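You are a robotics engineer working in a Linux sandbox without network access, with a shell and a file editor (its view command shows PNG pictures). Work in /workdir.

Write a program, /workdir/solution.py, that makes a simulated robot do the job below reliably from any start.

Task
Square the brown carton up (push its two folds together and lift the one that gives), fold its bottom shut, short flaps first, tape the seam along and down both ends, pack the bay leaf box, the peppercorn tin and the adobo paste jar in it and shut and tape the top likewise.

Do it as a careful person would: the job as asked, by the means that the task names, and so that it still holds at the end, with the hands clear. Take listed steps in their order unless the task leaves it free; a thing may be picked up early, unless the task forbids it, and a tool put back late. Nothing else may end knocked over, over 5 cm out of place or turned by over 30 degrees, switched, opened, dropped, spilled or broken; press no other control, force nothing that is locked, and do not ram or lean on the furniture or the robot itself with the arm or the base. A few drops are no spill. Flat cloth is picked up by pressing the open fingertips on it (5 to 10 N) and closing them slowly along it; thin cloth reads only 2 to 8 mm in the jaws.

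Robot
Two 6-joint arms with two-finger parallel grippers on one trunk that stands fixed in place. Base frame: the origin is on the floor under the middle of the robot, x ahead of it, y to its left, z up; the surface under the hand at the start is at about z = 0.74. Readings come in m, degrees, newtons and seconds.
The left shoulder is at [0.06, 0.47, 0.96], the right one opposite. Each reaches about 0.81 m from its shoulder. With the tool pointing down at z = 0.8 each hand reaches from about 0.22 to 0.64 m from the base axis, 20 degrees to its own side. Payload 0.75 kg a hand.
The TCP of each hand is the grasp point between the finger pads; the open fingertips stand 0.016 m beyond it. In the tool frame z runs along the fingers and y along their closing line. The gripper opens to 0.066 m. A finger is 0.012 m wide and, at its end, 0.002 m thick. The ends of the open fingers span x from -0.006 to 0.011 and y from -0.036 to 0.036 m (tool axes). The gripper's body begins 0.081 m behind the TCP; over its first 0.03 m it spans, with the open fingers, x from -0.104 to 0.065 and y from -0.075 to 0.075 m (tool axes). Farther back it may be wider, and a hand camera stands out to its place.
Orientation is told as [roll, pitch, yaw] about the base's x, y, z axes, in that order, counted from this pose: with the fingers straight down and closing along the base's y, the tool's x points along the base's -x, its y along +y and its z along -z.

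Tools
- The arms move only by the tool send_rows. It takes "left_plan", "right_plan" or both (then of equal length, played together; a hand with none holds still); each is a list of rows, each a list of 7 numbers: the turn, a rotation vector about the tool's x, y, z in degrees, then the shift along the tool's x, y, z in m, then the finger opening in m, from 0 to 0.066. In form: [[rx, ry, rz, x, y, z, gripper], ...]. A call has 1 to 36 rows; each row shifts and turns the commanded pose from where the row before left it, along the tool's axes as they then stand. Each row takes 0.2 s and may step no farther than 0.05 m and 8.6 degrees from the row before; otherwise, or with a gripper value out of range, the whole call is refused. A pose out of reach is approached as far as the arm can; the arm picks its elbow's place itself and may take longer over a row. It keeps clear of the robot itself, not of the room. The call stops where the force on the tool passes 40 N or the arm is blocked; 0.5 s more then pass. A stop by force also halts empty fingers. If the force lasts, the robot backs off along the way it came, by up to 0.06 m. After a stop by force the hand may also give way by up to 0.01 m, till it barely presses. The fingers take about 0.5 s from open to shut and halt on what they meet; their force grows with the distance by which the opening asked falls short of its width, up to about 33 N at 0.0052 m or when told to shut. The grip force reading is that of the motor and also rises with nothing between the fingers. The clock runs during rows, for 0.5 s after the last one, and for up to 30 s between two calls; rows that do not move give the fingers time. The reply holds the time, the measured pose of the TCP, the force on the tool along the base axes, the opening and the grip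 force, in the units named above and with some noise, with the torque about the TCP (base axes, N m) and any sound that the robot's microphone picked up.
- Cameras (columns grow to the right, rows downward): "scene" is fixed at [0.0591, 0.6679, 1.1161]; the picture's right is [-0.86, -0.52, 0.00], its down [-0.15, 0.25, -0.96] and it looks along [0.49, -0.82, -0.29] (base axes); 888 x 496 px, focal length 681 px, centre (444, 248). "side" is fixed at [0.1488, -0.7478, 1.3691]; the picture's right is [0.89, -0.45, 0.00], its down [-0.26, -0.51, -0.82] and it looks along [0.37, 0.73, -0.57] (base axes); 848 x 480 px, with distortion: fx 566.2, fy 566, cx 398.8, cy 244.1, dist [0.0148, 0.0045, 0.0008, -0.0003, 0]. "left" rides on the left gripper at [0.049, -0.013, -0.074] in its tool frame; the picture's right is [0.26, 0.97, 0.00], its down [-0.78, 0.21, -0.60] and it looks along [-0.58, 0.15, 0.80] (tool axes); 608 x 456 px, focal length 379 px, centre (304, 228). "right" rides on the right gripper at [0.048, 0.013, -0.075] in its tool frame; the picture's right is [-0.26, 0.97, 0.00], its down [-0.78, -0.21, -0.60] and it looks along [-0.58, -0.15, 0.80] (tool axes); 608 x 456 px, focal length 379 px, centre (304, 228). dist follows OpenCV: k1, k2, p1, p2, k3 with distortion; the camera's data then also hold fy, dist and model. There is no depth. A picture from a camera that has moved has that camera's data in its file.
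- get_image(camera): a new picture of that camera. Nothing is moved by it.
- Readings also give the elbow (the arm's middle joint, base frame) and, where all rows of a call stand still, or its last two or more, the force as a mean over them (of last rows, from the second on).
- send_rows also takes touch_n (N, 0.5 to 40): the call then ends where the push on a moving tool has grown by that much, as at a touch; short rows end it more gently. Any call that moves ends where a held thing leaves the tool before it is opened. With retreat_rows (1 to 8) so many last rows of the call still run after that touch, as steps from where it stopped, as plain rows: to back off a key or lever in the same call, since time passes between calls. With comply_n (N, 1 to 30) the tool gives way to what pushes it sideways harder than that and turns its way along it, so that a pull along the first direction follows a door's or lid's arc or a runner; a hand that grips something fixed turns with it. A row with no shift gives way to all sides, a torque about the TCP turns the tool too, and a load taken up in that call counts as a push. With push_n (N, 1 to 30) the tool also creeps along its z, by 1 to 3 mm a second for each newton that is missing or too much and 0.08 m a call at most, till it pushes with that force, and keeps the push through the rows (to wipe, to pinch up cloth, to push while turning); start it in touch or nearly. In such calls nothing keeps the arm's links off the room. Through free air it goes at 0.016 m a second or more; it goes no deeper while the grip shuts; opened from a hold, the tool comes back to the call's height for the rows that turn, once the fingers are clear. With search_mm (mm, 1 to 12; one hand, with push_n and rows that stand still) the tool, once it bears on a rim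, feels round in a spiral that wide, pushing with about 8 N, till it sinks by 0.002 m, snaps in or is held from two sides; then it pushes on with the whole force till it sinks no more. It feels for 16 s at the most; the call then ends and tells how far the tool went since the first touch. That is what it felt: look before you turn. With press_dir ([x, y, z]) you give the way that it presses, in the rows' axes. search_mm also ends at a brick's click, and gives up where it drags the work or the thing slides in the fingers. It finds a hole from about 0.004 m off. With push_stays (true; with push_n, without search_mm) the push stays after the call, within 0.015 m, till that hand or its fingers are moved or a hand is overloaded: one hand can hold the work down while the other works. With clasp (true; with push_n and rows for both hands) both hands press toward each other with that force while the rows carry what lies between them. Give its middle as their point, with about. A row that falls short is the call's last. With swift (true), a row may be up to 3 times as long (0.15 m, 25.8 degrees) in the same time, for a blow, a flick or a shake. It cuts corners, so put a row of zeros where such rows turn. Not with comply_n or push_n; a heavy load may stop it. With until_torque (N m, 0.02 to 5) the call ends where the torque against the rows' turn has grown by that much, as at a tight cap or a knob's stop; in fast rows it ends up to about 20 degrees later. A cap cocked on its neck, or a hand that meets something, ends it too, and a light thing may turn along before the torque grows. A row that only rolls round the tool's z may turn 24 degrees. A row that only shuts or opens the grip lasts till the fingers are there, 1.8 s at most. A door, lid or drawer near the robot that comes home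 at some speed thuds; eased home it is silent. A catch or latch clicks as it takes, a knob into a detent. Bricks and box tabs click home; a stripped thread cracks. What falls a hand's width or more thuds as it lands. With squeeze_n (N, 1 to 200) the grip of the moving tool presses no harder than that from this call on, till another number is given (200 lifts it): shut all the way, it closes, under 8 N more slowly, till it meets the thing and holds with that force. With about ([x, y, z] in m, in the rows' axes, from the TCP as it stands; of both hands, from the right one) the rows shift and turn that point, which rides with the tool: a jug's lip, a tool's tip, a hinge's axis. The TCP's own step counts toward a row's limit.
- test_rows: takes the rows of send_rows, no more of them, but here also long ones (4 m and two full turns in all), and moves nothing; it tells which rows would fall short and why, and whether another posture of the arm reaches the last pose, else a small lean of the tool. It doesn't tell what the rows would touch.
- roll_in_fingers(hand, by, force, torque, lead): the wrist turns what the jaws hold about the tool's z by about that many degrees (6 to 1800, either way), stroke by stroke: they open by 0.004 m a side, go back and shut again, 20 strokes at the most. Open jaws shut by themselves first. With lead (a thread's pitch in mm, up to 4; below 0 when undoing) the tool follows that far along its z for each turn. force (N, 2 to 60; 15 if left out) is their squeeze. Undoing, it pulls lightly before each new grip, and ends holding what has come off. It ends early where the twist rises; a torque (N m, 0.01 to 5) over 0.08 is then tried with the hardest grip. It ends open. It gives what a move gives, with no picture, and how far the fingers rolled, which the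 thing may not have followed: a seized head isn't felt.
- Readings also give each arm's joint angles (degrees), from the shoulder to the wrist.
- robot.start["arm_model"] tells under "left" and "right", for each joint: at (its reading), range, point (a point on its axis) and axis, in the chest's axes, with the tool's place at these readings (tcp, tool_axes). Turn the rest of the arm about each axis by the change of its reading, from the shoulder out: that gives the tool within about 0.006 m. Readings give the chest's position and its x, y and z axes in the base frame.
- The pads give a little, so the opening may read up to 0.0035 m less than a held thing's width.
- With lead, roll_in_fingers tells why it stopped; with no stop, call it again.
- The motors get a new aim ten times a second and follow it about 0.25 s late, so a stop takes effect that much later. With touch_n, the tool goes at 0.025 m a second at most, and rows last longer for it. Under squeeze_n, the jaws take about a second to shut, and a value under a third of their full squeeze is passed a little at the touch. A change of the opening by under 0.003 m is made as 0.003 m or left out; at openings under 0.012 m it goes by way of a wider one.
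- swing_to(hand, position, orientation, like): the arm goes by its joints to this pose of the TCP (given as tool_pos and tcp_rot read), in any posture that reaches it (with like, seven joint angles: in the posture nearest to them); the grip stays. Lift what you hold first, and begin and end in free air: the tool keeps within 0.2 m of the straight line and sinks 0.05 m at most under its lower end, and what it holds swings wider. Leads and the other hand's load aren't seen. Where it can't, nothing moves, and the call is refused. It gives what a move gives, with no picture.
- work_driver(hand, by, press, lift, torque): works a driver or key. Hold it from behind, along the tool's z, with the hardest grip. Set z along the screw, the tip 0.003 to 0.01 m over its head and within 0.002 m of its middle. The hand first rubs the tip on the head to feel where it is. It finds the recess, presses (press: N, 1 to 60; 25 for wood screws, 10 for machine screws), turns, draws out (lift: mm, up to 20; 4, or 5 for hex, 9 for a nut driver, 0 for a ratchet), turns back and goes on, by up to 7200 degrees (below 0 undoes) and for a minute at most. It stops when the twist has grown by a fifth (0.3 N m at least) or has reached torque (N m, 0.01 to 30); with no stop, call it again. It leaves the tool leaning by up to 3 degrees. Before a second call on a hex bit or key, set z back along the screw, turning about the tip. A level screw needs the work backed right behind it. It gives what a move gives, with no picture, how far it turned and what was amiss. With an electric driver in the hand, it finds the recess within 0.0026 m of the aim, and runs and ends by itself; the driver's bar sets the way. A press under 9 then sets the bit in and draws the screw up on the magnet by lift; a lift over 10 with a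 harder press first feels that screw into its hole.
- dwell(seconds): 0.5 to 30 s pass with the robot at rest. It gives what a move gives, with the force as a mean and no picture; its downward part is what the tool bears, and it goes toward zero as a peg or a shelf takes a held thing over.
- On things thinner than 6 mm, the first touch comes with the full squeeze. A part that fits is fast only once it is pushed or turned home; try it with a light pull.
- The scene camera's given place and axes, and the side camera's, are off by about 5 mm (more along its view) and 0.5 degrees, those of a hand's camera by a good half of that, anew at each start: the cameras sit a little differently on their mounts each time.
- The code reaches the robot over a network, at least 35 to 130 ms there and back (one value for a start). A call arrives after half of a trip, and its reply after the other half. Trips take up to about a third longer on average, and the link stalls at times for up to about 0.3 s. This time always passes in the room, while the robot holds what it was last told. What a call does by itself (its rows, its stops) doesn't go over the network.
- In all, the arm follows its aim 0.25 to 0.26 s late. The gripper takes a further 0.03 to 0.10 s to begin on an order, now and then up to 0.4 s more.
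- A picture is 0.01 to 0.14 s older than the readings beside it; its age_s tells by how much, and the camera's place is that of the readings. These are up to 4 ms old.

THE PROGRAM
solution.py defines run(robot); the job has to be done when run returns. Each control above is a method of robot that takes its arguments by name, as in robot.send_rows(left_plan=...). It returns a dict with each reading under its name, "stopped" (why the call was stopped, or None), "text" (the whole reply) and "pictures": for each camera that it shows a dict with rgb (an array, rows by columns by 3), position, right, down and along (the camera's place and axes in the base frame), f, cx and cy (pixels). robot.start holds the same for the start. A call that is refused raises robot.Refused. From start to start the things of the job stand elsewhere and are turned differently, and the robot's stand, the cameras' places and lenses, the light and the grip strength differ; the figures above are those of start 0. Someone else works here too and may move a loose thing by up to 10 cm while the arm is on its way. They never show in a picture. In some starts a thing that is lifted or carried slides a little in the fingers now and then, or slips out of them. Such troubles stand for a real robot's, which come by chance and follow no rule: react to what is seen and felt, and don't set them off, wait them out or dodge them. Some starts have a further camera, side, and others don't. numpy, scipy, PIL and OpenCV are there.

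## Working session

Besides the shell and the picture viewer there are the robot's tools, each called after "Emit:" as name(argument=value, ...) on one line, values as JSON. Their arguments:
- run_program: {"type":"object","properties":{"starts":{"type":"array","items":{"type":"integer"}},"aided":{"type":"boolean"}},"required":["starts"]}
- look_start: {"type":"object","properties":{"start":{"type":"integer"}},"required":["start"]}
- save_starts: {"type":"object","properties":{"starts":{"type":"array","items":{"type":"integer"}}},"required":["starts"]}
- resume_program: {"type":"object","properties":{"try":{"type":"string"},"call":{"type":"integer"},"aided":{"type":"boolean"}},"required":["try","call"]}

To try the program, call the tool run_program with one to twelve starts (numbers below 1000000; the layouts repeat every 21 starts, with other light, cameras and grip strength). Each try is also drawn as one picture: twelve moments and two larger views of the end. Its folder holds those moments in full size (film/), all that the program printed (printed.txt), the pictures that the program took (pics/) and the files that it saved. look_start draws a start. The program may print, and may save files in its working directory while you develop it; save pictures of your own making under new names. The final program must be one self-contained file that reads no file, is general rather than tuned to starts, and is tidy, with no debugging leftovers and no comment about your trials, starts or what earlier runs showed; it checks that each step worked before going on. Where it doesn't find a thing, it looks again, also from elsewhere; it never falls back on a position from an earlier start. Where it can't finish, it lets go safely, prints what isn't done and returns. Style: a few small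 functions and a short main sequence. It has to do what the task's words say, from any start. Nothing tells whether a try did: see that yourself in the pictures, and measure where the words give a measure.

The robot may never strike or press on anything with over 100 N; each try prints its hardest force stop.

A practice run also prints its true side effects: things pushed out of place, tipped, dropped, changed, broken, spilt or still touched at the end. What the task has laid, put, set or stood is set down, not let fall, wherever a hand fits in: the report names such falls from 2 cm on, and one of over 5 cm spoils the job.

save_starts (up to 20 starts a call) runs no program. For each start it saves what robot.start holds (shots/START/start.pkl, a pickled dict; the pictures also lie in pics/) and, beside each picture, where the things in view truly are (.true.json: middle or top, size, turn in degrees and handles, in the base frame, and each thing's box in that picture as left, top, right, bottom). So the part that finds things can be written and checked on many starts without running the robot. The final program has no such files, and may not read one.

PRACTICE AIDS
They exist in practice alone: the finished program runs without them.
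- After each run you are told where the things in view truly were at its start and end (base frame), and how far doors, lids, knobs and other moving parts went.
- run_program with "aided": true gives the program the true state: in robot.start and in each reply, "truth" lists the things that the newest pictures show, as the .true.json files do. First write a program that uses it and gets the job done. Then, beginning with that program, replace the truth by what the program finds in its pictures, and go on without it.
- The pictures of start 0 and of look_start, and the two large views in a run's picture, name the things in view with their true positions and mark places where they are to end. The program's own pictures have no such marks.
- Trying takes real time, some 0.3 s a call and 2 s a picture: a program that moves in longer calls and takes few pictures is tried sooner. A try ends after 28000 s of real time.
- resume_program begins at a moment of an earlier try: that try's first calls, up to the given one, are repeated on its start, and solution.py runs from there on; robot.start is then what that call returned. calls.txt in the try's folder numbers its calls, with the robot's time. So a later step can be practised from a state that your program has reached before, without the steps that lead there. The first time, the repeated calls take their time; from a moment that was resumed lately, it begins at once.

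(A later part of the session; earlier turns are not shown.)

```bash
cd /workdir && sed -n 480,1060p /tmp/final.py
```

```text
def finger_points(opening):
    """Points on the hull of each finger, in the tool's frame."""
    sections = [block((-0.002 - 0.02 * t, 0.007 + 0.026 * t), opening / 2 + V(0.003 * t, 0.002 + 0.022 * t), [z])
                for t, z in ((0, 0.016), (0.25, 0.003), (0.5, -0.01), (1, -0.036), (1, -0.06))]
    finger = np.vstack(sections)
    return finger, finger * V(1, -1, 1)


def disc(radius):
    return cv2.getStructuringElement(cv2.MORPH_ELLIPSE, (2 * radius + 1,) * 2)


def sample(image, pixels, outside=0):
    return map_coordinates(image, [pixels[..., 1], pixels[..., 0]], order=1, cval=outside)


class View:
    """A picture from a hand camera."""

    def __init__(self, arm, picture):
        self.arm = arm
        self.focal, self.centre = picture['f'], V(picture['cx'], picture['cy']) - 0.5
        place, axes = mount(arm.side)
        R = np.column_stack([picture['right'], picture['down'], picture['along']]) @ axes.T
        self.q = refine(arm.side, arm.reading, picture['position'] - R @ place, R)
        self.rgb = cv2.GaussianBlur(picture['rgb'].astype(np.float32), (0, 0), 0.7)
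        self.hidden = np.ones(self.rgb.shape[:2], np.float32)
        self.hidden[3:-3, 3:-3] = 0
        for corners in finger_points(arm.opening):
            hull = cv2.convexHull(self.pixels(corners, (place, axes)).astype(np.int32))
            cv2.fillConvexPoly(self.hidden, hull, 1)
            cv2.polylines(self.hidden, [hull], True, 1, 34)

    @property
    def pose(self):
        return camera_pose(self.arm.side, self.q, self.arm.errors)

    def pixels(self, points, pose=None):
        place, axes = pose or self.pose
        seen = (points - place) @ axes
        return seen[..., :2] / np.maximum(seen[..., 2:], 0.005) * self.focal + self.centre

    def tint(self, blur=1.0):
        """Log ratios of red to green and of green to blue: colour whatever the brightness."""
        return -np.diff(np.log(cv2.GaussianBlur(self.rgb, (0, 0), blur) + 2), axis=2)

    def commonest(self, low, high):
        """The commonest tint within a range."""
        tints = self.tint(1.5)[(self.hidden == 0) & (self.rgb.mean(2) > 45)]
        bins = [np.arange(a, b, 0.01) for a, b in zip(low, high)]
        counts = cv2.GaussianBlur(np.histogram2d(*tints.T, bins)[0], (0, 0), 1.5, borderType=cv2.BORDER_CONSTANT)
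        return V(*low) + 0.01 * (V(*np.unravel_index(counts.argmax(), counts.shape)) + 0.5)

    def likeness(self, tint, spread):
        """From 0 to 1: how near each pixel comes to a tint."""
        return np.exp(-(((self.tint() - tint) / spread) ** 2).sum(2) / 2).astype(np.float32) * (self.rgb.max(2) > 22)

    def marks(self, colour):
        """From -1 to 1: whether each pixel has a colour; 0 where it is hidden or dark."""
        low, high, least, bridge = colour
        tint = self.tint() - self.arm.grey
        hue, strength = np.degrees(np.arctan2(tint[..., 1], tint[..., 0])), np.linalg.norm(tint, axis=2)
        marks = np.where((hue > low) & (hue < high), np.clip(3 * (strength / least - 1), -1, 1), -1)
        marks = cv2.morphologyEx(marks.astype(np.float32), cv2.MORPH_CLOSE, disc(bridge))
        return marks * (1 - self.hidden) * np.clip(self.rgb.max(2) / 20 - 1, 0, 1)

    def cover(self, bodies, pose):
        """The pixels that convex bodies, each given by its corners, would cover."""
        mask = np.zeros(self.hidden.shape, np.uint8)
        for corners in bodies:
            cv2.fillConvexPoly(mask, cv2.convexHull((self.pixels(corners, pose) * 16).astype(np.int32)), 1, shift=4)
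        return mask

    def from_above(self, image, height, middle, size, cell):
        """image laid out on a level plane (rows along x, columns along y), zero where it is hidden."""
        steps = np.arange(-size, size + cell / 2, cell)
        grid = np.stack(np.broadcast_arrays(middle[0] + steps[:, None], middle[1] + steps, height), -1)
        return sample(image * (1 - self.hidden), self.pixels(grid)).astype(np.float32), grid


def best_match(plan, grid, bodies, yaws, rim):
    """Score and site at which convex bodies, with a rim of something else round them, best match a plan view."""
    cell = grid[1, 0, 0] - grid[0, 0, 0]
    half = round((np.linalg.norm(np.vstack(bodies)[:, :2], axis=1).max() + rim) / cell)
    best = (-np.inf, None)
    for yaw in yaws:
        shape = np.zeros((2 * half + 1,) * 2, np.float32)
        for body in bodies:
            cells = Site(NONE, yaw).points(body)[:, 1::-1] / cell + half
            cv2.fillConvexPoly(shape, cv2.convexHull((cells * 16).astype(np.int32)), 1, shift=4)
        kernel = 2 * shape - cv2.dilate(shape, disc(round(rim / cell)))
        scores = cv2.filter2D(plan, -1, kernel, borderType=cv2.BORDER_CONSTANT) / np.abs(kernel).sum()
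        at = np.unravel_index(scores.argmax(), scores.shape)
        if scores[at] > best[0]:
            best = (scores[at], Site(V(*grid[at][:2], TABLE), yaw))
    return best


def find_edges(view, image, pixels, normals, reach, least):
    """Along each normal, the pixel where image drops most, and whether the drop is clear."""
    steps = np.arange(-reach, reach + 0.01, 0.25 if reach < 5 else 0.5)
    line = pixels[:, None] + normals[:, None] * steps[:, None]
    drop = sample(image, line - normals[:, None]) - sample(image, line + normals[:, None])
    drop[sample(view.hidden, line, 1) > 0] = 0
    at = drop.argmax(1)
    return line[np.arange(len(line)), at], (drop.max(1) > least) & (at > 0) & (at < len(steps) - 1)


def climb(score, x, steps):
    """Pattern search for the x with the highest score."""
    best = score(x)
    for size in (1, 0.5, 0.25, 0.12):
        for _ in range(15):
            before = x
            for step in np.diag(steps * size)[steps != 0]:
                for trial in (x + step, x - step):
                    if (value := score(trial)) > best:
                        x, best = trial, value
                        break
            if x is before:
                break
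    return x


def outline(view, bodies):
    """Points on the outline of convex bodies, as a mix of their corners; and the outward direction at each."""
    corners, mixes, normals, first = view.pixels(np.vstack(bodies)), [], [], 0
    for body in bodies:
        hull = first + cv2.convexHull(corners[first:first + len(body)].astype(np.float32), returnPoints=False).ravel()
        first += len(body)
        for a, b in zip(hull, np.roll(hull, -1)):
            side = corners[b] - corners[a]
            count = round(np.linalg.norm(side) / 5)
            for share in (np.arange(count) + 0.5) / max(count, 1):
                mixes.append(np.bincount([a, b], [1 - share, share], len(corners)))
                normals.append(unit(side[::-1] * V(1, -1)))
    mixes, normals = np.reshape(mixes, (-1, len(corners))), np.reshape(normals, (-1, 2))
    outer = sample(view.cover(bodies, view.pose), mixes @ corners + 2 * normals) == 0
    keep = outer & (sample(view.hidden, mixes @ corners, 1) == 0)
    return mixes[keep], normals[keep]


def fit_outline(views, colour, bodies, guess, doubt):
    """Numbers (x, y, yaw, ...) for which bodies() has the outline of a colour.

    Also returns the share of the outline that is seen there, and by how many pixels the colour prevails within it.
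    """
    marks, poses = [view.marks(colour) for view in views], [view.pose for view in views]
    x, doubt = V(*guess), V(*doubt)

    def overlap(x):
        parts = bodies(x)
        return sum(cv2.sumElems(cv2.copyTo(image, view.cover(parts, pose)))[0]
                   for view, pose, image in zip(views, poses, marks))

    def misses(x):
        corners = np.vstack(bodies(x))
        return np.concatenate([((mixes @ view.pixels(corners, pose) - found) * normals).sum(1)
                               for view, pose, (mixes, found, normals) in zip(views, poses, edges)])

    x = climb(overlap, x, doubt / 2 * ((np.arange(len(x)) < 3) | (doubt > 10)))
    for reach in (14, 8, 4, 3):
        edges, count = [], 0
        for view, image in zip(views, marks):
            mixes, normals = outline(view, bodies(x))
            found, clear = find_edges(view, image, mixes @ view.pixels(np.vstack(bodies(x))), normals, reach, 0.4)
            edges.append((mixes[clear], found[clear], normals[clear]))
            count += len(mixes)
        scaled = least_squares(lambda y: np.r_[misses(guess + y * doubt), 3 * y], (x - guess) / (doubt + 1e-9),
                               loss='soft_l1' if reach > 5 else 'cauchy', f_scale=1.5, xtol=1e-3, ftol=1e-4).x
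        x = guess + scaled * doubt
    return x, (np.abs(misses(x)) < 2.5).sum() / max(count, 20), overlap(x)


# ---------------------------------------------------------------- the flat carton, and calibration on it

LONG, WIDE, FLAP, BOARD = 0.22, 0.15, 0.076, 0.0035
CARD_SPREAD = V(0.05, 0.07)


def flat_outline():
    """Points on the flat carton's upper edges, and the outward direction at each.

    The frame stands on the table under the middle of the front wall, x toward the right fold.
    """
    edges = [((-0.11, 0.046), (-0.11, -0.046)), ((0.26, -0.046), (0.26, 0.046))]
    for left, right, end in ((-0.107, 0.037, 0.123), (0.043, 0.257, 0.127)):
        corners = [(right, 0.052), (right, end), (left, end), (left, 0.052)]
        for a, b in zip(corners, corners[1:]):
            edges += [(a, b), ((b[0], -b[1]), (a[0], -a[1]))]
    points, outward = [], []
    for a, b in np.array(edges):
        n = int(np.linalg.norm(b - a) / 0.006)
        for t in (np.arange(n) + 0.5) / n:
            x, y = a + (b - a) * t
            points.append((x, y, min(0.0125, 0.0081 + 0.035 * (x + 0.11))))
            outward.append(unit(np.cross(np.r_[b - a, 0], Z)))
    return np.array(points), np.array(outward)


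def spot_flat(view):
    """The flat carton's rough site in a picture, or None."""
    card = view.likeness(view.commonest((0.17, 0.3), (0.5, 0.62)), CARD_SPREAD)
    plan, grid = view.from_above(2 * card - 1, TABLE + 0.01, V(0.45, -0.15), 0.5, 0.005)
    score, middle = best_match(plan, grid, [block((-0.183, 0.183), (-0.123, 0.123), [0])], range(-180, 0, 3), 0.03)
    return middle.moved(u=-0.075) if score > 0.25 else None


def locate_camera(view):
    """The camera's pose in the flat carton's frame and the covariance of that, or None."""
    rough = spot_flat(view)
    if rough is None:
        return None
    B, (place, axes) = rough.axes, view.pose
    pose = lambda x: (B.T @ (place - rough.place) + x[:3], spin(x[3:]) @ B.T @ axes)
    points, outward = flat_outline()
    slot = (np.abs(points[:, 0] - 0.04) < 0.004) & (np.abs(outward[:, 0]) > 0.5)
    warmth, x = view.rgb[..., 0] - view.rgb[..., 2], np.zeros(6)
    for reach in (28, 15, 8, 4, 2.5, 2.5):
        pixels = view.pixels(points, pose(x))
        along = view.pixels(points + 0.001 * np.cross(Z, outward), pose(x)) - pixels
        normals = along[:, ::-1] * V(-1, 1) / np.linalg.norm(along, axis=1)[:, None]
        found, clear = find_edges(view, warmth, pixels, normals, reach, 8)
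        clear &= ~slot | (reach < 10)
        miss = lambda x: ((view.pixels(points[clear], pose(x)) - found[clear]) * normals[clear]).sum(1)
        fit = least_squares(lambda x: np.r_[miss(x), x[:3] / 0.02, x[3:] / 0.06], x,
                            loss='cauchy', f_scale=max(0.5, reach / 6))
        x = fit.x
    return (*pose(x), np.linalg.inv(fit.jac.T @ fit.jac)) if (np.abs(miss(x)) < 0.8).sum() > 70 else None


ERROR_SIZES = np.r_[np.radians([1.5, 0.5, 0.5, 3, 2, 3]), [0.003] * 3, np.radians([0.3] * 3)]


def adjust(sightings, rough):
    """Errors of both arms and the carton's site that explain all sightings, and each one's misfit."""
    weights = [np.linalg.cholesky(np.linalg.inv(0.5 * spread + np.diag([4e-4] * 3 + [1.2e-3] * 3) ** 2)).T
               for _, (_, _, spread) in sightings]

    def unpack(x):
        errors = {'left': x[:12] * ERROR_SIZES, 'right': x[12:24] * ERROR_SIZES}
        return errors, rough.moved(0.05 * x[24], 0.05 * x[25], 0, 10 * x[26])

    def misfits(x):
        errors, flat = unpack(x)
        for (view, (eye, axes, _)), weight in zip(sightings, weights):
            p, R = camera_pose(view.arm.side, view.q, errors[view.arm.side])
            yield weight @ np.r_[(p - flat.place) @ flat.axes - eye, rotvec(flat.axes.T @ R @ axes.T)]

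    x = least_squares(lambda x: np.concatenate([*misfits(x), x]), np.zeros(27), loss='soft_l1', f_scale=2).x
    return *unpack(x), np.array([np.linalg.norm(m) for m in misfits(x)])


PARKED = {'left': V(0.33, 0.42, 1.08), 'right': V(0.33, -0.56, 1.08)}
CALIBRATION_VIEWS = {
    'right': [((0.40, -0.06, 1.05), 160), ((0.24, -0.19, 1.07), 40), ((0.26, -0.03, 1.05), -70),
              ((0.30, -0.54, 1.03), -40), ((0.34, -0.52, 1.02), -140)],
    'left': [((0.22, 0.06, 1.08), 50), ((0.45, 0.07, 1.02), 60), ((0.27, 0.02, 1.04), -70),
             ((0.36, -0.07, 1.05), 180), ((0.48, 0.22, 1.03), -100)]}


def send(rig, arm, pose):
    rig.travel(*[pose if other is arm else None for other in rig.arms])


def park(rig, arm):
    send(rig, arm, (PARKED[arm.side], DOWN, OPEN))


def view_from(rig, arm, eye, spot, roll=0):
    send(rig, arm, looking(arm.side, V(*eye), spot, roll))
    return rig.look(arm)


def calibrate(rig):
    """Finds the flat carton, and from several views of it the errors of both arms. Returns its site and the views."""
    park(rig, rig.left)
    for y in (-0.24, -0.05, -0.42, -0.24):
        rough = spot_flat(view_from(rig, rig.right, (0.3, y, 1.17), V(0.42, y, TABLE), 90))
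        if not rough:
            continue
        views = []
        for arm in (rig.right, rig.left):
            own = [view_from(rig, arm, eye, rough.at(0.07, 0), roll) for eye, roll in CALIBRATION_VIEWS[arm.side]]
            arm.grey = np.median([view.commonest((-0.12, -0.05), (0.2, 0.3)) for view in own], axis=0)
            views += own
            park(rig, arm)
        sightings = [(view, found) for view in views if (found := locate_camera(view))]
        errors, flat, misfits = adjust(sightings, rough)
        if (misfits < 10).sum() >= 7:
            for arm in rig.arms:
                arm.errors = errors[arm.side]
            return flat, views
    raise Trouble('the flat carton was not found')


# ---------------------------------------------------------------- finding things

END, SIDE_WALL = 0.1135, 0.0785                  # from the carton's middle to the outside of its walls
MIDDLE = {'lying': 0.0785, 'inverted': 0.126, 'upright': 0.054}    # height of its middle over the table
RIM = 0.051                                      # from its middle to the creases of the flaps

# Hues from and to and least strength, against the table's tint; the pixels of print that are bridged.
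Colour = namedtuple('Colour', 'low high least bridge', defaults=[0])
CARD = Colour(35, 85, 0.17)

# bodies: the parts that have the colour; hull: half length, half width, rounding and height; period: of its yaw
Kind = namedtuple('Kind', 'name colour bodies hull period')
BAY = Kind('bay leaf box', Colour(115, 165, 0.07, 6), [block((-0.045, 0.045), (-0.025, 0.025), [0.04])],
           (0.045, 0.025, 0, 0.04), 180)
TIN = Kind('peppercorn tin', Colour(-8, 22, 0.5), [drum(0, 0, 0.022, [0.044])], (0, 0, 0.0265, 0.045), 0)
JAR = Kind('adobo paste jar', Colour(64, 92, 0.5), [drum(0, 0, 0.025, (0.036, 0.044))], (0, 0, 0.0265, 0.045), 0)
TRAY = Kind('tray', Colour(-25, 22, 0.16), [block((-0.085, 0.085), (-0.13, 0.13), (0, 0.013))],
            (0.07, 0.115, 0.015, 0.014), 180)
GUN = Kind('tape gun', Colour(-8, 76, 0.55),
           [drum(0.036, 0.01, 0.054, (0.005, 0.053)), block((-0.153, -0.026), (-0.028, -0.007), (0.014, 0.044))],
           (0.124, 0.033, 0.03, 0.06), 360)
FLAT = Kind('flat carton', CARD, [block((-0.184, 0.184), (-0.125, 0.125), (0.001, 0.01))],
            (0.185, 0.127, 0, 0.013), 180)
BOX = Kind('carton', CARD, None, (END, SIDE_WALL, 0.005, 0.185), 180)


def tipped(kind, bodies, up, forward, size):
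    """A thing that stands on edge, its underside to its right; size is its half length, half width and height."""
    bodies = [body @ frame(up, forward) for body in bodies]
    foot = V(*bodies[0].mean(0)[:2], np.vstack(bodies)[:, 2].min())
    return kind._replace(bodies=[body - foot for body in bodies], hull=(*size[:2], 0, size[2]))


BAY_BLOCK = block((-0.045, 0.045), (-0.025, 0.025), (0, 0.036))
GUN_PARTS = [*GUN.bodies, drum(0.141, -0.05, 0.013, (0.005, 0.053))]
GUN_UPSIDE_DOWN = GUN._replace(bodies=[          # its plate hides most of the roll
    np.array([point for point in drum(0.036, -0.01, 0.054, (0.005, 0.053)) if point[1] < -0.023]),
    block((-0.153, -0.044), (0.007, 0.028), (0.014, 0.044))])
# How a thing may look after a fall. The bay leaf box shows its colour on its sides only in good light.
LIES = {BAY.name: [BAY, BAY._replace(bodies=[BAY_BLOCK]), tipped(BAY, [BAY_BLOCK], -Y, X, (0.045, 0.018, 0.05)),
                   tipped(BAY, [BAY_BLOCK], X, Y, (0.025, 0.018, 0.09))],
        GUN.name: [GUN._replace(bodies=GUN_PARTS), GUN_UPSIDE_DOWN,
                   *[tipped(GUN, GUN_PARTS, heading(up), forward, (0.15, 0.025, 0.1))
                     for up, forward in ((-68, X), (-140, X), (83, -X))]]}


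def fit_thing(views, kind, rough):
    """How well the pictures bear a thing out (pixels, and share of the outline), and its site near a rough one."""
    site = lambda x: Site(V(x[0], x[1], TABLE), x[2])
    x, share, pixels = fit_outline(views, kind.colour, lambda x: [site(x).points(body) for body in kind.bodies],
                                   (*rough.place[:2], rough.yaw), (0.02, 0.02, 15 * (kind.period > 0)))
    return pixels, share, site(x)


def find(views, kind, middle, size):
    """The rough site of a thing within a square round a middle, or None."""
    height = TABLE + min(0.07, kind.bodies[0][:, 2].max())
    plans, grids = zip(*[view.from_above(view.marks(kind.colour), height, middle, size, 0.004) for view in views])
    plan = sum(plans) / np.maximum(1, sum(np.abs(plan) for plan in plans))
    score, rough = best_match(plan, grids[0], kind.bodies, range(-180, kind.period - 179, 10), 0.012)
    return rough if score > 0.2 else None


def search(rig, arm, lies, near):
    """How a thing lies, and its site: seen twice from above its last site, or else from higher up and round about."""
    views, length = [], lies[0].hull[0]
    for du, dv, height in ((0, 0, 0), (0, 0, 0), (0, 0, 0.1),
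                           (0, 0.12, 0.1), (0, -0.12, 0.1), (-0.12, 0, 0.1), (0.12, 0, 0.1)):
        spot = np.clip(near.place + V(du, dv, 0.03), V(0.28, -0.8, 0), V(0.68, 0.45, 1))
        away = bearing(spot - SHOULDER[arm.side])
        eye = spot + Z * (0.29 + height + min(length, 0.08)) - 0.08 * heading(away + 55 * (-1) ** len(views))
        views = [*views[-1:], view_from(rig, arm, eye, spot, away)]
        fits = [(*fit_thing(views, lie, rough), lie) for lie in lies
                if len(views) > 1 and (rough := find(views, lie, spot, 0.16 + length))]
        pixels, share, site, lie = max(fits, key=lambda fit: fit[0] * fit[1], default=(0, 0, None, None))
        if share > 0.35 and (pixels > 1000 or lie is TIN or lie is JAR):      # a lid may glare in one picture
            return lie, site
    raise Trouble(f'the {lies[0].name} was not found')


def look_for(rig, arm, kind, near):
    return search(rig, arm, [kind], near)[1]


def hover_over(rig, arm, kind, site, pose):
    """Brings the hand to a pose over a thing, and sees from there that the thing is still where it was."""
    rig.one(arm, arm.line(pose))
    _, share, seen = fit_thing([rig.look(arm)], kind, site)
    if share > 0.15 and seen.near(site, 0.015, 10):
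        return seen
    if rig.doubted and site.near(rig.doubted, 0.006, 360):      # a second look found it there, so glare hides it
        return site
    rig.doubted = site
    raise Trouble(f'the {kind.name} has moved')


def lower_round(rig, arm, *poses):
    """Lowers the open fingers round a thing; they must not land on anything."""
    rig.one(arm, arm.line(*poses, step=0.008))
    if arm.miss()[2] < -0.009:
        raise Trouble('a finger has landed on something')
    rig.settle(arm)


# Angles of the left, right, near and far flap.
STANDING, SHORT_IN, NEAR_IN = (0, 0, 0, 0), (66, 66, 0, 0), (87, 87, 45, 0)
AJAR, SHUT = (87, 87, 50, 50), (90, 90, 90, 90)


class Carton(namedtuple('Carton', 'site lie flaps open_below skew')):
    """The carton as it is, or may be: flaps are the upper ones, and skew is 90 when it is flat."""

    @property
    def rim(self):
        return self.site.moved(z=MIDDLE[self.lie] + RIM)

    def but(self, **changes):
        return self._replace(**changes)

    def bodies(self):
        """The corners of the walls and of each flap that stands out from them."""
        bodies = [block((-END, END), (-SIDE_WALL, SIDE_WALL), (-RIM - 0.001, RIM + 0.001))]
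        for azimuth, angle in zip((0, 180, 90, -90), self.flaps):
            half, reach, sunk = (0.108, 0.0765, 0) if azimuth % 180 else (0.073, 0.1115, 0.003)
            for side, fold in [(1, angle)] + [(-1, 0)] * self.open_below:
                flap = block((-0.002, 0.0015), (-half, half), (0, FLAP)) @ ry(math.radians(fold)).T
                bodies.append(Site(NONE, azimuth).points(flap + V(-reach, 0, RIM - sunk)) * V(1, 1, side))
        if self.lie == 'lying':
            rise = V(sind(self.skew), 0, cosd(self.skew))
            shape, middle = np.array([X, -rise, Y]), Z * BOARD + rise * WIDE / 2
        else:
            shape, middle = np.array([X, heading(90 - self.skew), Z]), Z * MIDDLE[self.lie]
        return [self.site.points(body @ shape + middle) for body in bodies]


def carton_views(rig, arms, carton):
    """Pictures of the carton from above its left and its right end."""
    eyes = {rig.left: V(-0.09, 0.2, 0.36), rig.right: V(-0.05, -0.22, 0.36)}
    spot = carton.site.at(0, 0, MIDDLE[carton.lie] + 0.02)
    rig.travel(*[arm in arms and looking(arm.side, spot + eyes[arm], spot, bearing(-eyes[arm])) for arm in rig.arms])
    return [rig.look(arm) for arm in arms]


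def fit_carton(views, guess):
    """How well the pictures bear a guess out (pixels, less for flaps at other angles; share), and it refined."""
    at = lambda x: guess.but(site=Site(V(x[0], x[1], TABLE), x[2]), skew=x[3])
    loose = guess.open_below * (15 if guess.lie == 'lying' else 0.7)
    x, share, pixels = fit_outline(views, CARD, lambda x: at(x).but(flaps=x[4:]).bodies(),
                                   (*guess.site.place[:2], guess.site.yaw, guess.skew, *guess.flaps),
                                   (0.05, 0.05, 20, loose, *[0.1 if guess.flaps == SHUT else 8] * 4))
    return pixels - 60 * np.abs(x[4:] - guess.flaps).sum(), share, at(x)


def slot_width(view, rim):
    """How wide the dark slot between the long flaps is."""
    points = rim.points(block(np.linspace(-0.02, 0.02, 9), np.arange(-0.04, 0.04, 0.001), [0.002]))
    light = np.median(sample(view.rgb.mean(2), view.pixels(points)).reshape(9, -1), axis=0)
    return 0.001 * (light < 0.5 * np.percentile(light, 80)).sum()


def bare_length(view, rim, line):
    """How much of a line on the carton, in steps of 4 mm, looks like the card on either side of it: no tape."""
    shades = np.dstack([np.log(view.rgb.mean(2) + 2), view.tint()]).transpose(2, 0, 1)

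    def strip(*offsets):
        pixels = view.pixels(rim.points(np.array(line) + Y * V(*offsets)[:, None, None]))
        return np.median([sample(shade, pixels) for shade in shades], axis=1)
    steps = [strip(*side * V(0.005, 0.01, 0.015)) - strip(*side * V(0.033, 0.037, 0.041)) for side in (-1, 1)]
    contrast = np.linalg.norm(steps, axis=1).mean(0)
    return 0.004 * (contrast < 0.07).sum()


def is_taped(rig, rim):
    """Whether tape is seen all along the right half of the seam, and down the end wall below it."""
    view = view_from(rig, rig.right, rim.at(0.33, 0, 0.17), rim.at(END, 0, -0.01), rim.yaw + 180)
    seam = bare_length(view, rim, [(u, 0, 0.003) for u in np.arange(0, 0.106, 0.004)])
    wall = bare_length(view, rim, [(END, 0, -z) for z in np.arange(0.008, 0.038, 0.004)])
    return seam < 0.01 and wall < 0.006


def bare_depth(view, middle):
    """How far ahead the table is bare behind a point, short of anything coloured that stands there."""
    plan, grid = view.from_above(view.marks(Colour(-180, 180, 0.13)), TABLE, middle, 0.2, 0.004)
    strip = plan[:, np.abs(grid[0, :, 1] - middle[1]) < 0.085]
    taken = ((strip >= 0).mean(1) > 0.15) & (grid[:, 0, 0] > middle[0])
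    return grid[taken, 0, 0].min(initial=middle[0] + 0.2) - 0.045


# ---------------------------------------------------------------- moving and squaring the carton

def slide(rig, flat, place):
    """Presses both fingertips on the middle of the flat carton and slides it over the table."""
    arm, down, way = rig.right, -8 * Z, place - flat.place
    start = with_tip(flat.at(0.075, 0, 0.0125), pointing(flat.yaw + 180, 0), OPEN)
    rig.travel(None, raised(start, 0.07))
    rig.go(None, raised(start, 0.015))
    rig.settle(arm)
    rig.move(right=arm.line(start, (None, None, None, down), step=0.005))
    rig.go(None, (start[0] + way, None, None, down + 2 * unit(way)), 0.008)
    rig.go(None, (arm.goal[0] + arm.miss() * V(1, 1, 0),), 0.008)
    above = (*arm.at, OPEN, NONE)
    rig.move(right=arm.line(above, raised(above, 0.06), step=0.015))


def swivelled(flat, degrees):
    """The flat carton's site after a turn about the middle of where it bears on the table."""
    return flat.moved(u=0.06, yaw=degrees).moved(u=-0.06)


def swivelling(flat, degrees, share, gap=0):
    """The fingertips on an edge of the flat carton's right end, when it has made a share of a turn."""
    side = -np.sign(degrees)
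    point = swivelled(flat, degrees * share).at(0.215, side * (0.135 + gap), 0.004)
    return with_tip(point, turn(flat.u, 20 * side) @ pointing(flat.yaw + 180, 0))


def swivel(rig, flat, degrees):
    """Turns the flat carton by pushing on that edge."""
    start = swivelling(flat, degrees, 0, 0.015)
    rig.travel(None, raised(start, 0.08))
    rig.go(None, raised(start, 0.015))
    rig.settle(rig.right)
    rig.go(None, start, 0.005)
    rig.move(right=rig.right.line(*[swivelling(flat, degrees, share) for share in np.linspace(0, 1, 6)],
                                  swivelling(flat, degrees, 1, 0.01), step=0.006))
    rig.go(None, raised(rig.right.pose, 0.08), 0.02)


LEFT_EDGE, RIGHT_EDGE = V(-0.002, 0, 0.016), V(0.0025, -OPEN / 2, 0.016)


def at_left_fold(flat, gap=0, height=-0.001, tilt=24, push=NONE):
    """The shut fingers, tilted so that with one corner on the table the other is as high as the crease."""
    axes = frame(flat.u * sind(tilt) - Z * cosd(tilt), -flat.u)
    return with_tip(flat.at(-0.12 - gap, 0, height), axes, 0, push, V(0.007, 0, 0.016))


def at_right_fold(flat, angle, push=NONE, gap=0, lift=0):
    """The outer finger on the right fold, when the walls have risen by an angle."""
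    tilt, depth = np.interp(angle, (30, 75), (25, 16)), np.interp(angle, (12, 45), (-0.0035, 0.004))
    fold = flat.at(0.112 + WIDE * cosd(angle) + gap, 0, 0.005 + WIDE * sind(angle) + lift)
    axes = frame(-flat.u * sind(tilt) - Z * cosd(tilt), -flat.v)
    return with_tip(fold, axes, OPEN, push, RIGHT_EDGE - Z * depth)


def squeezing(flat, angle, lift=0, tilt=24, force=21):
    """Both hands pushing the two folds together along the line between them."""
    force = np.interp(angle, (12, 22, 45, 90), (force, 12, 6, 4))
    push = force * unit(flat.axes @ V(LONG + WIDE * cosd(angle), 0, WIDE * sind(angle)))
    down = -Z * np.interp(angle, (15, 30), (5, 1))
    return (at_left_fold(flat, tilt=np.interp(angle, (30, 75), (tilt, 38)), push=flat.u * (push @ flat.u) + down),
            at_right_fold(flat, angle, -push, lift=np.interp(angle, (15, 60), (lift, -0.003))))


def meet_right_fold(rig, flat, height):
    """Brings the right fingertip against its fold at just a height; returns the lift that it takes to get there."""
    lift = height - TABLE - 0.0082
    for _ in range(5):
        rig.go(None, at_right_fold(flat, 0, gap=0.02, lift=lift), 0.005)
        rig.go(None, at_right_fold(flat, 0, lift=lift), 0.005)
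        wrong = rig.right.point(RIGHT_EDGE)[2] - height
        if abs(wrong) < 0.0007:
            break
        lift -= 0.8 * wrong
    return lift


def spring_open(rig, flat):
    """Pushes the folds together and lifts the right one till it gives; returns how the fingers are set."""
    span = lambda: np.linalg.norm(rig.right.point(RIGHT_EDGE) - rig.left.point(LEFT_EDGE))
    rig.go(None, at_right_fold(flat, 0, -4 * Z, gap=0.023, lift=-0.009), 0.004)
    table = np.clip(rig.right.point(RIGHT_EDGE)[2] - 0.00085, TABLE - 0.004, TABLE + 0.004)
    for height, tilt, force in ((0.0093, 24, 21), (0.0085, 21, 24), (0.0102, 24, 26), (0.009, 27, 26)):
        lift = meet_right_fold(rig, flat, table + height)
        rig.go(*squeezing(flat, 0, lift, tilt, force))
        before = span()
        rig.move(*zip(*[squeezing(flat, angle, lift, tilt, force) for angle in range(2, 17, 2)]))
        if 0.0018 < before - span() < 0.009:
            return lift, tilt
        rig.move(*zip(*[squeezing(flat, angle, lift, tilt, force * angle / 16) for angle in range(14, -1, -2)]))
    raise Trouble('the folds did not give')
```

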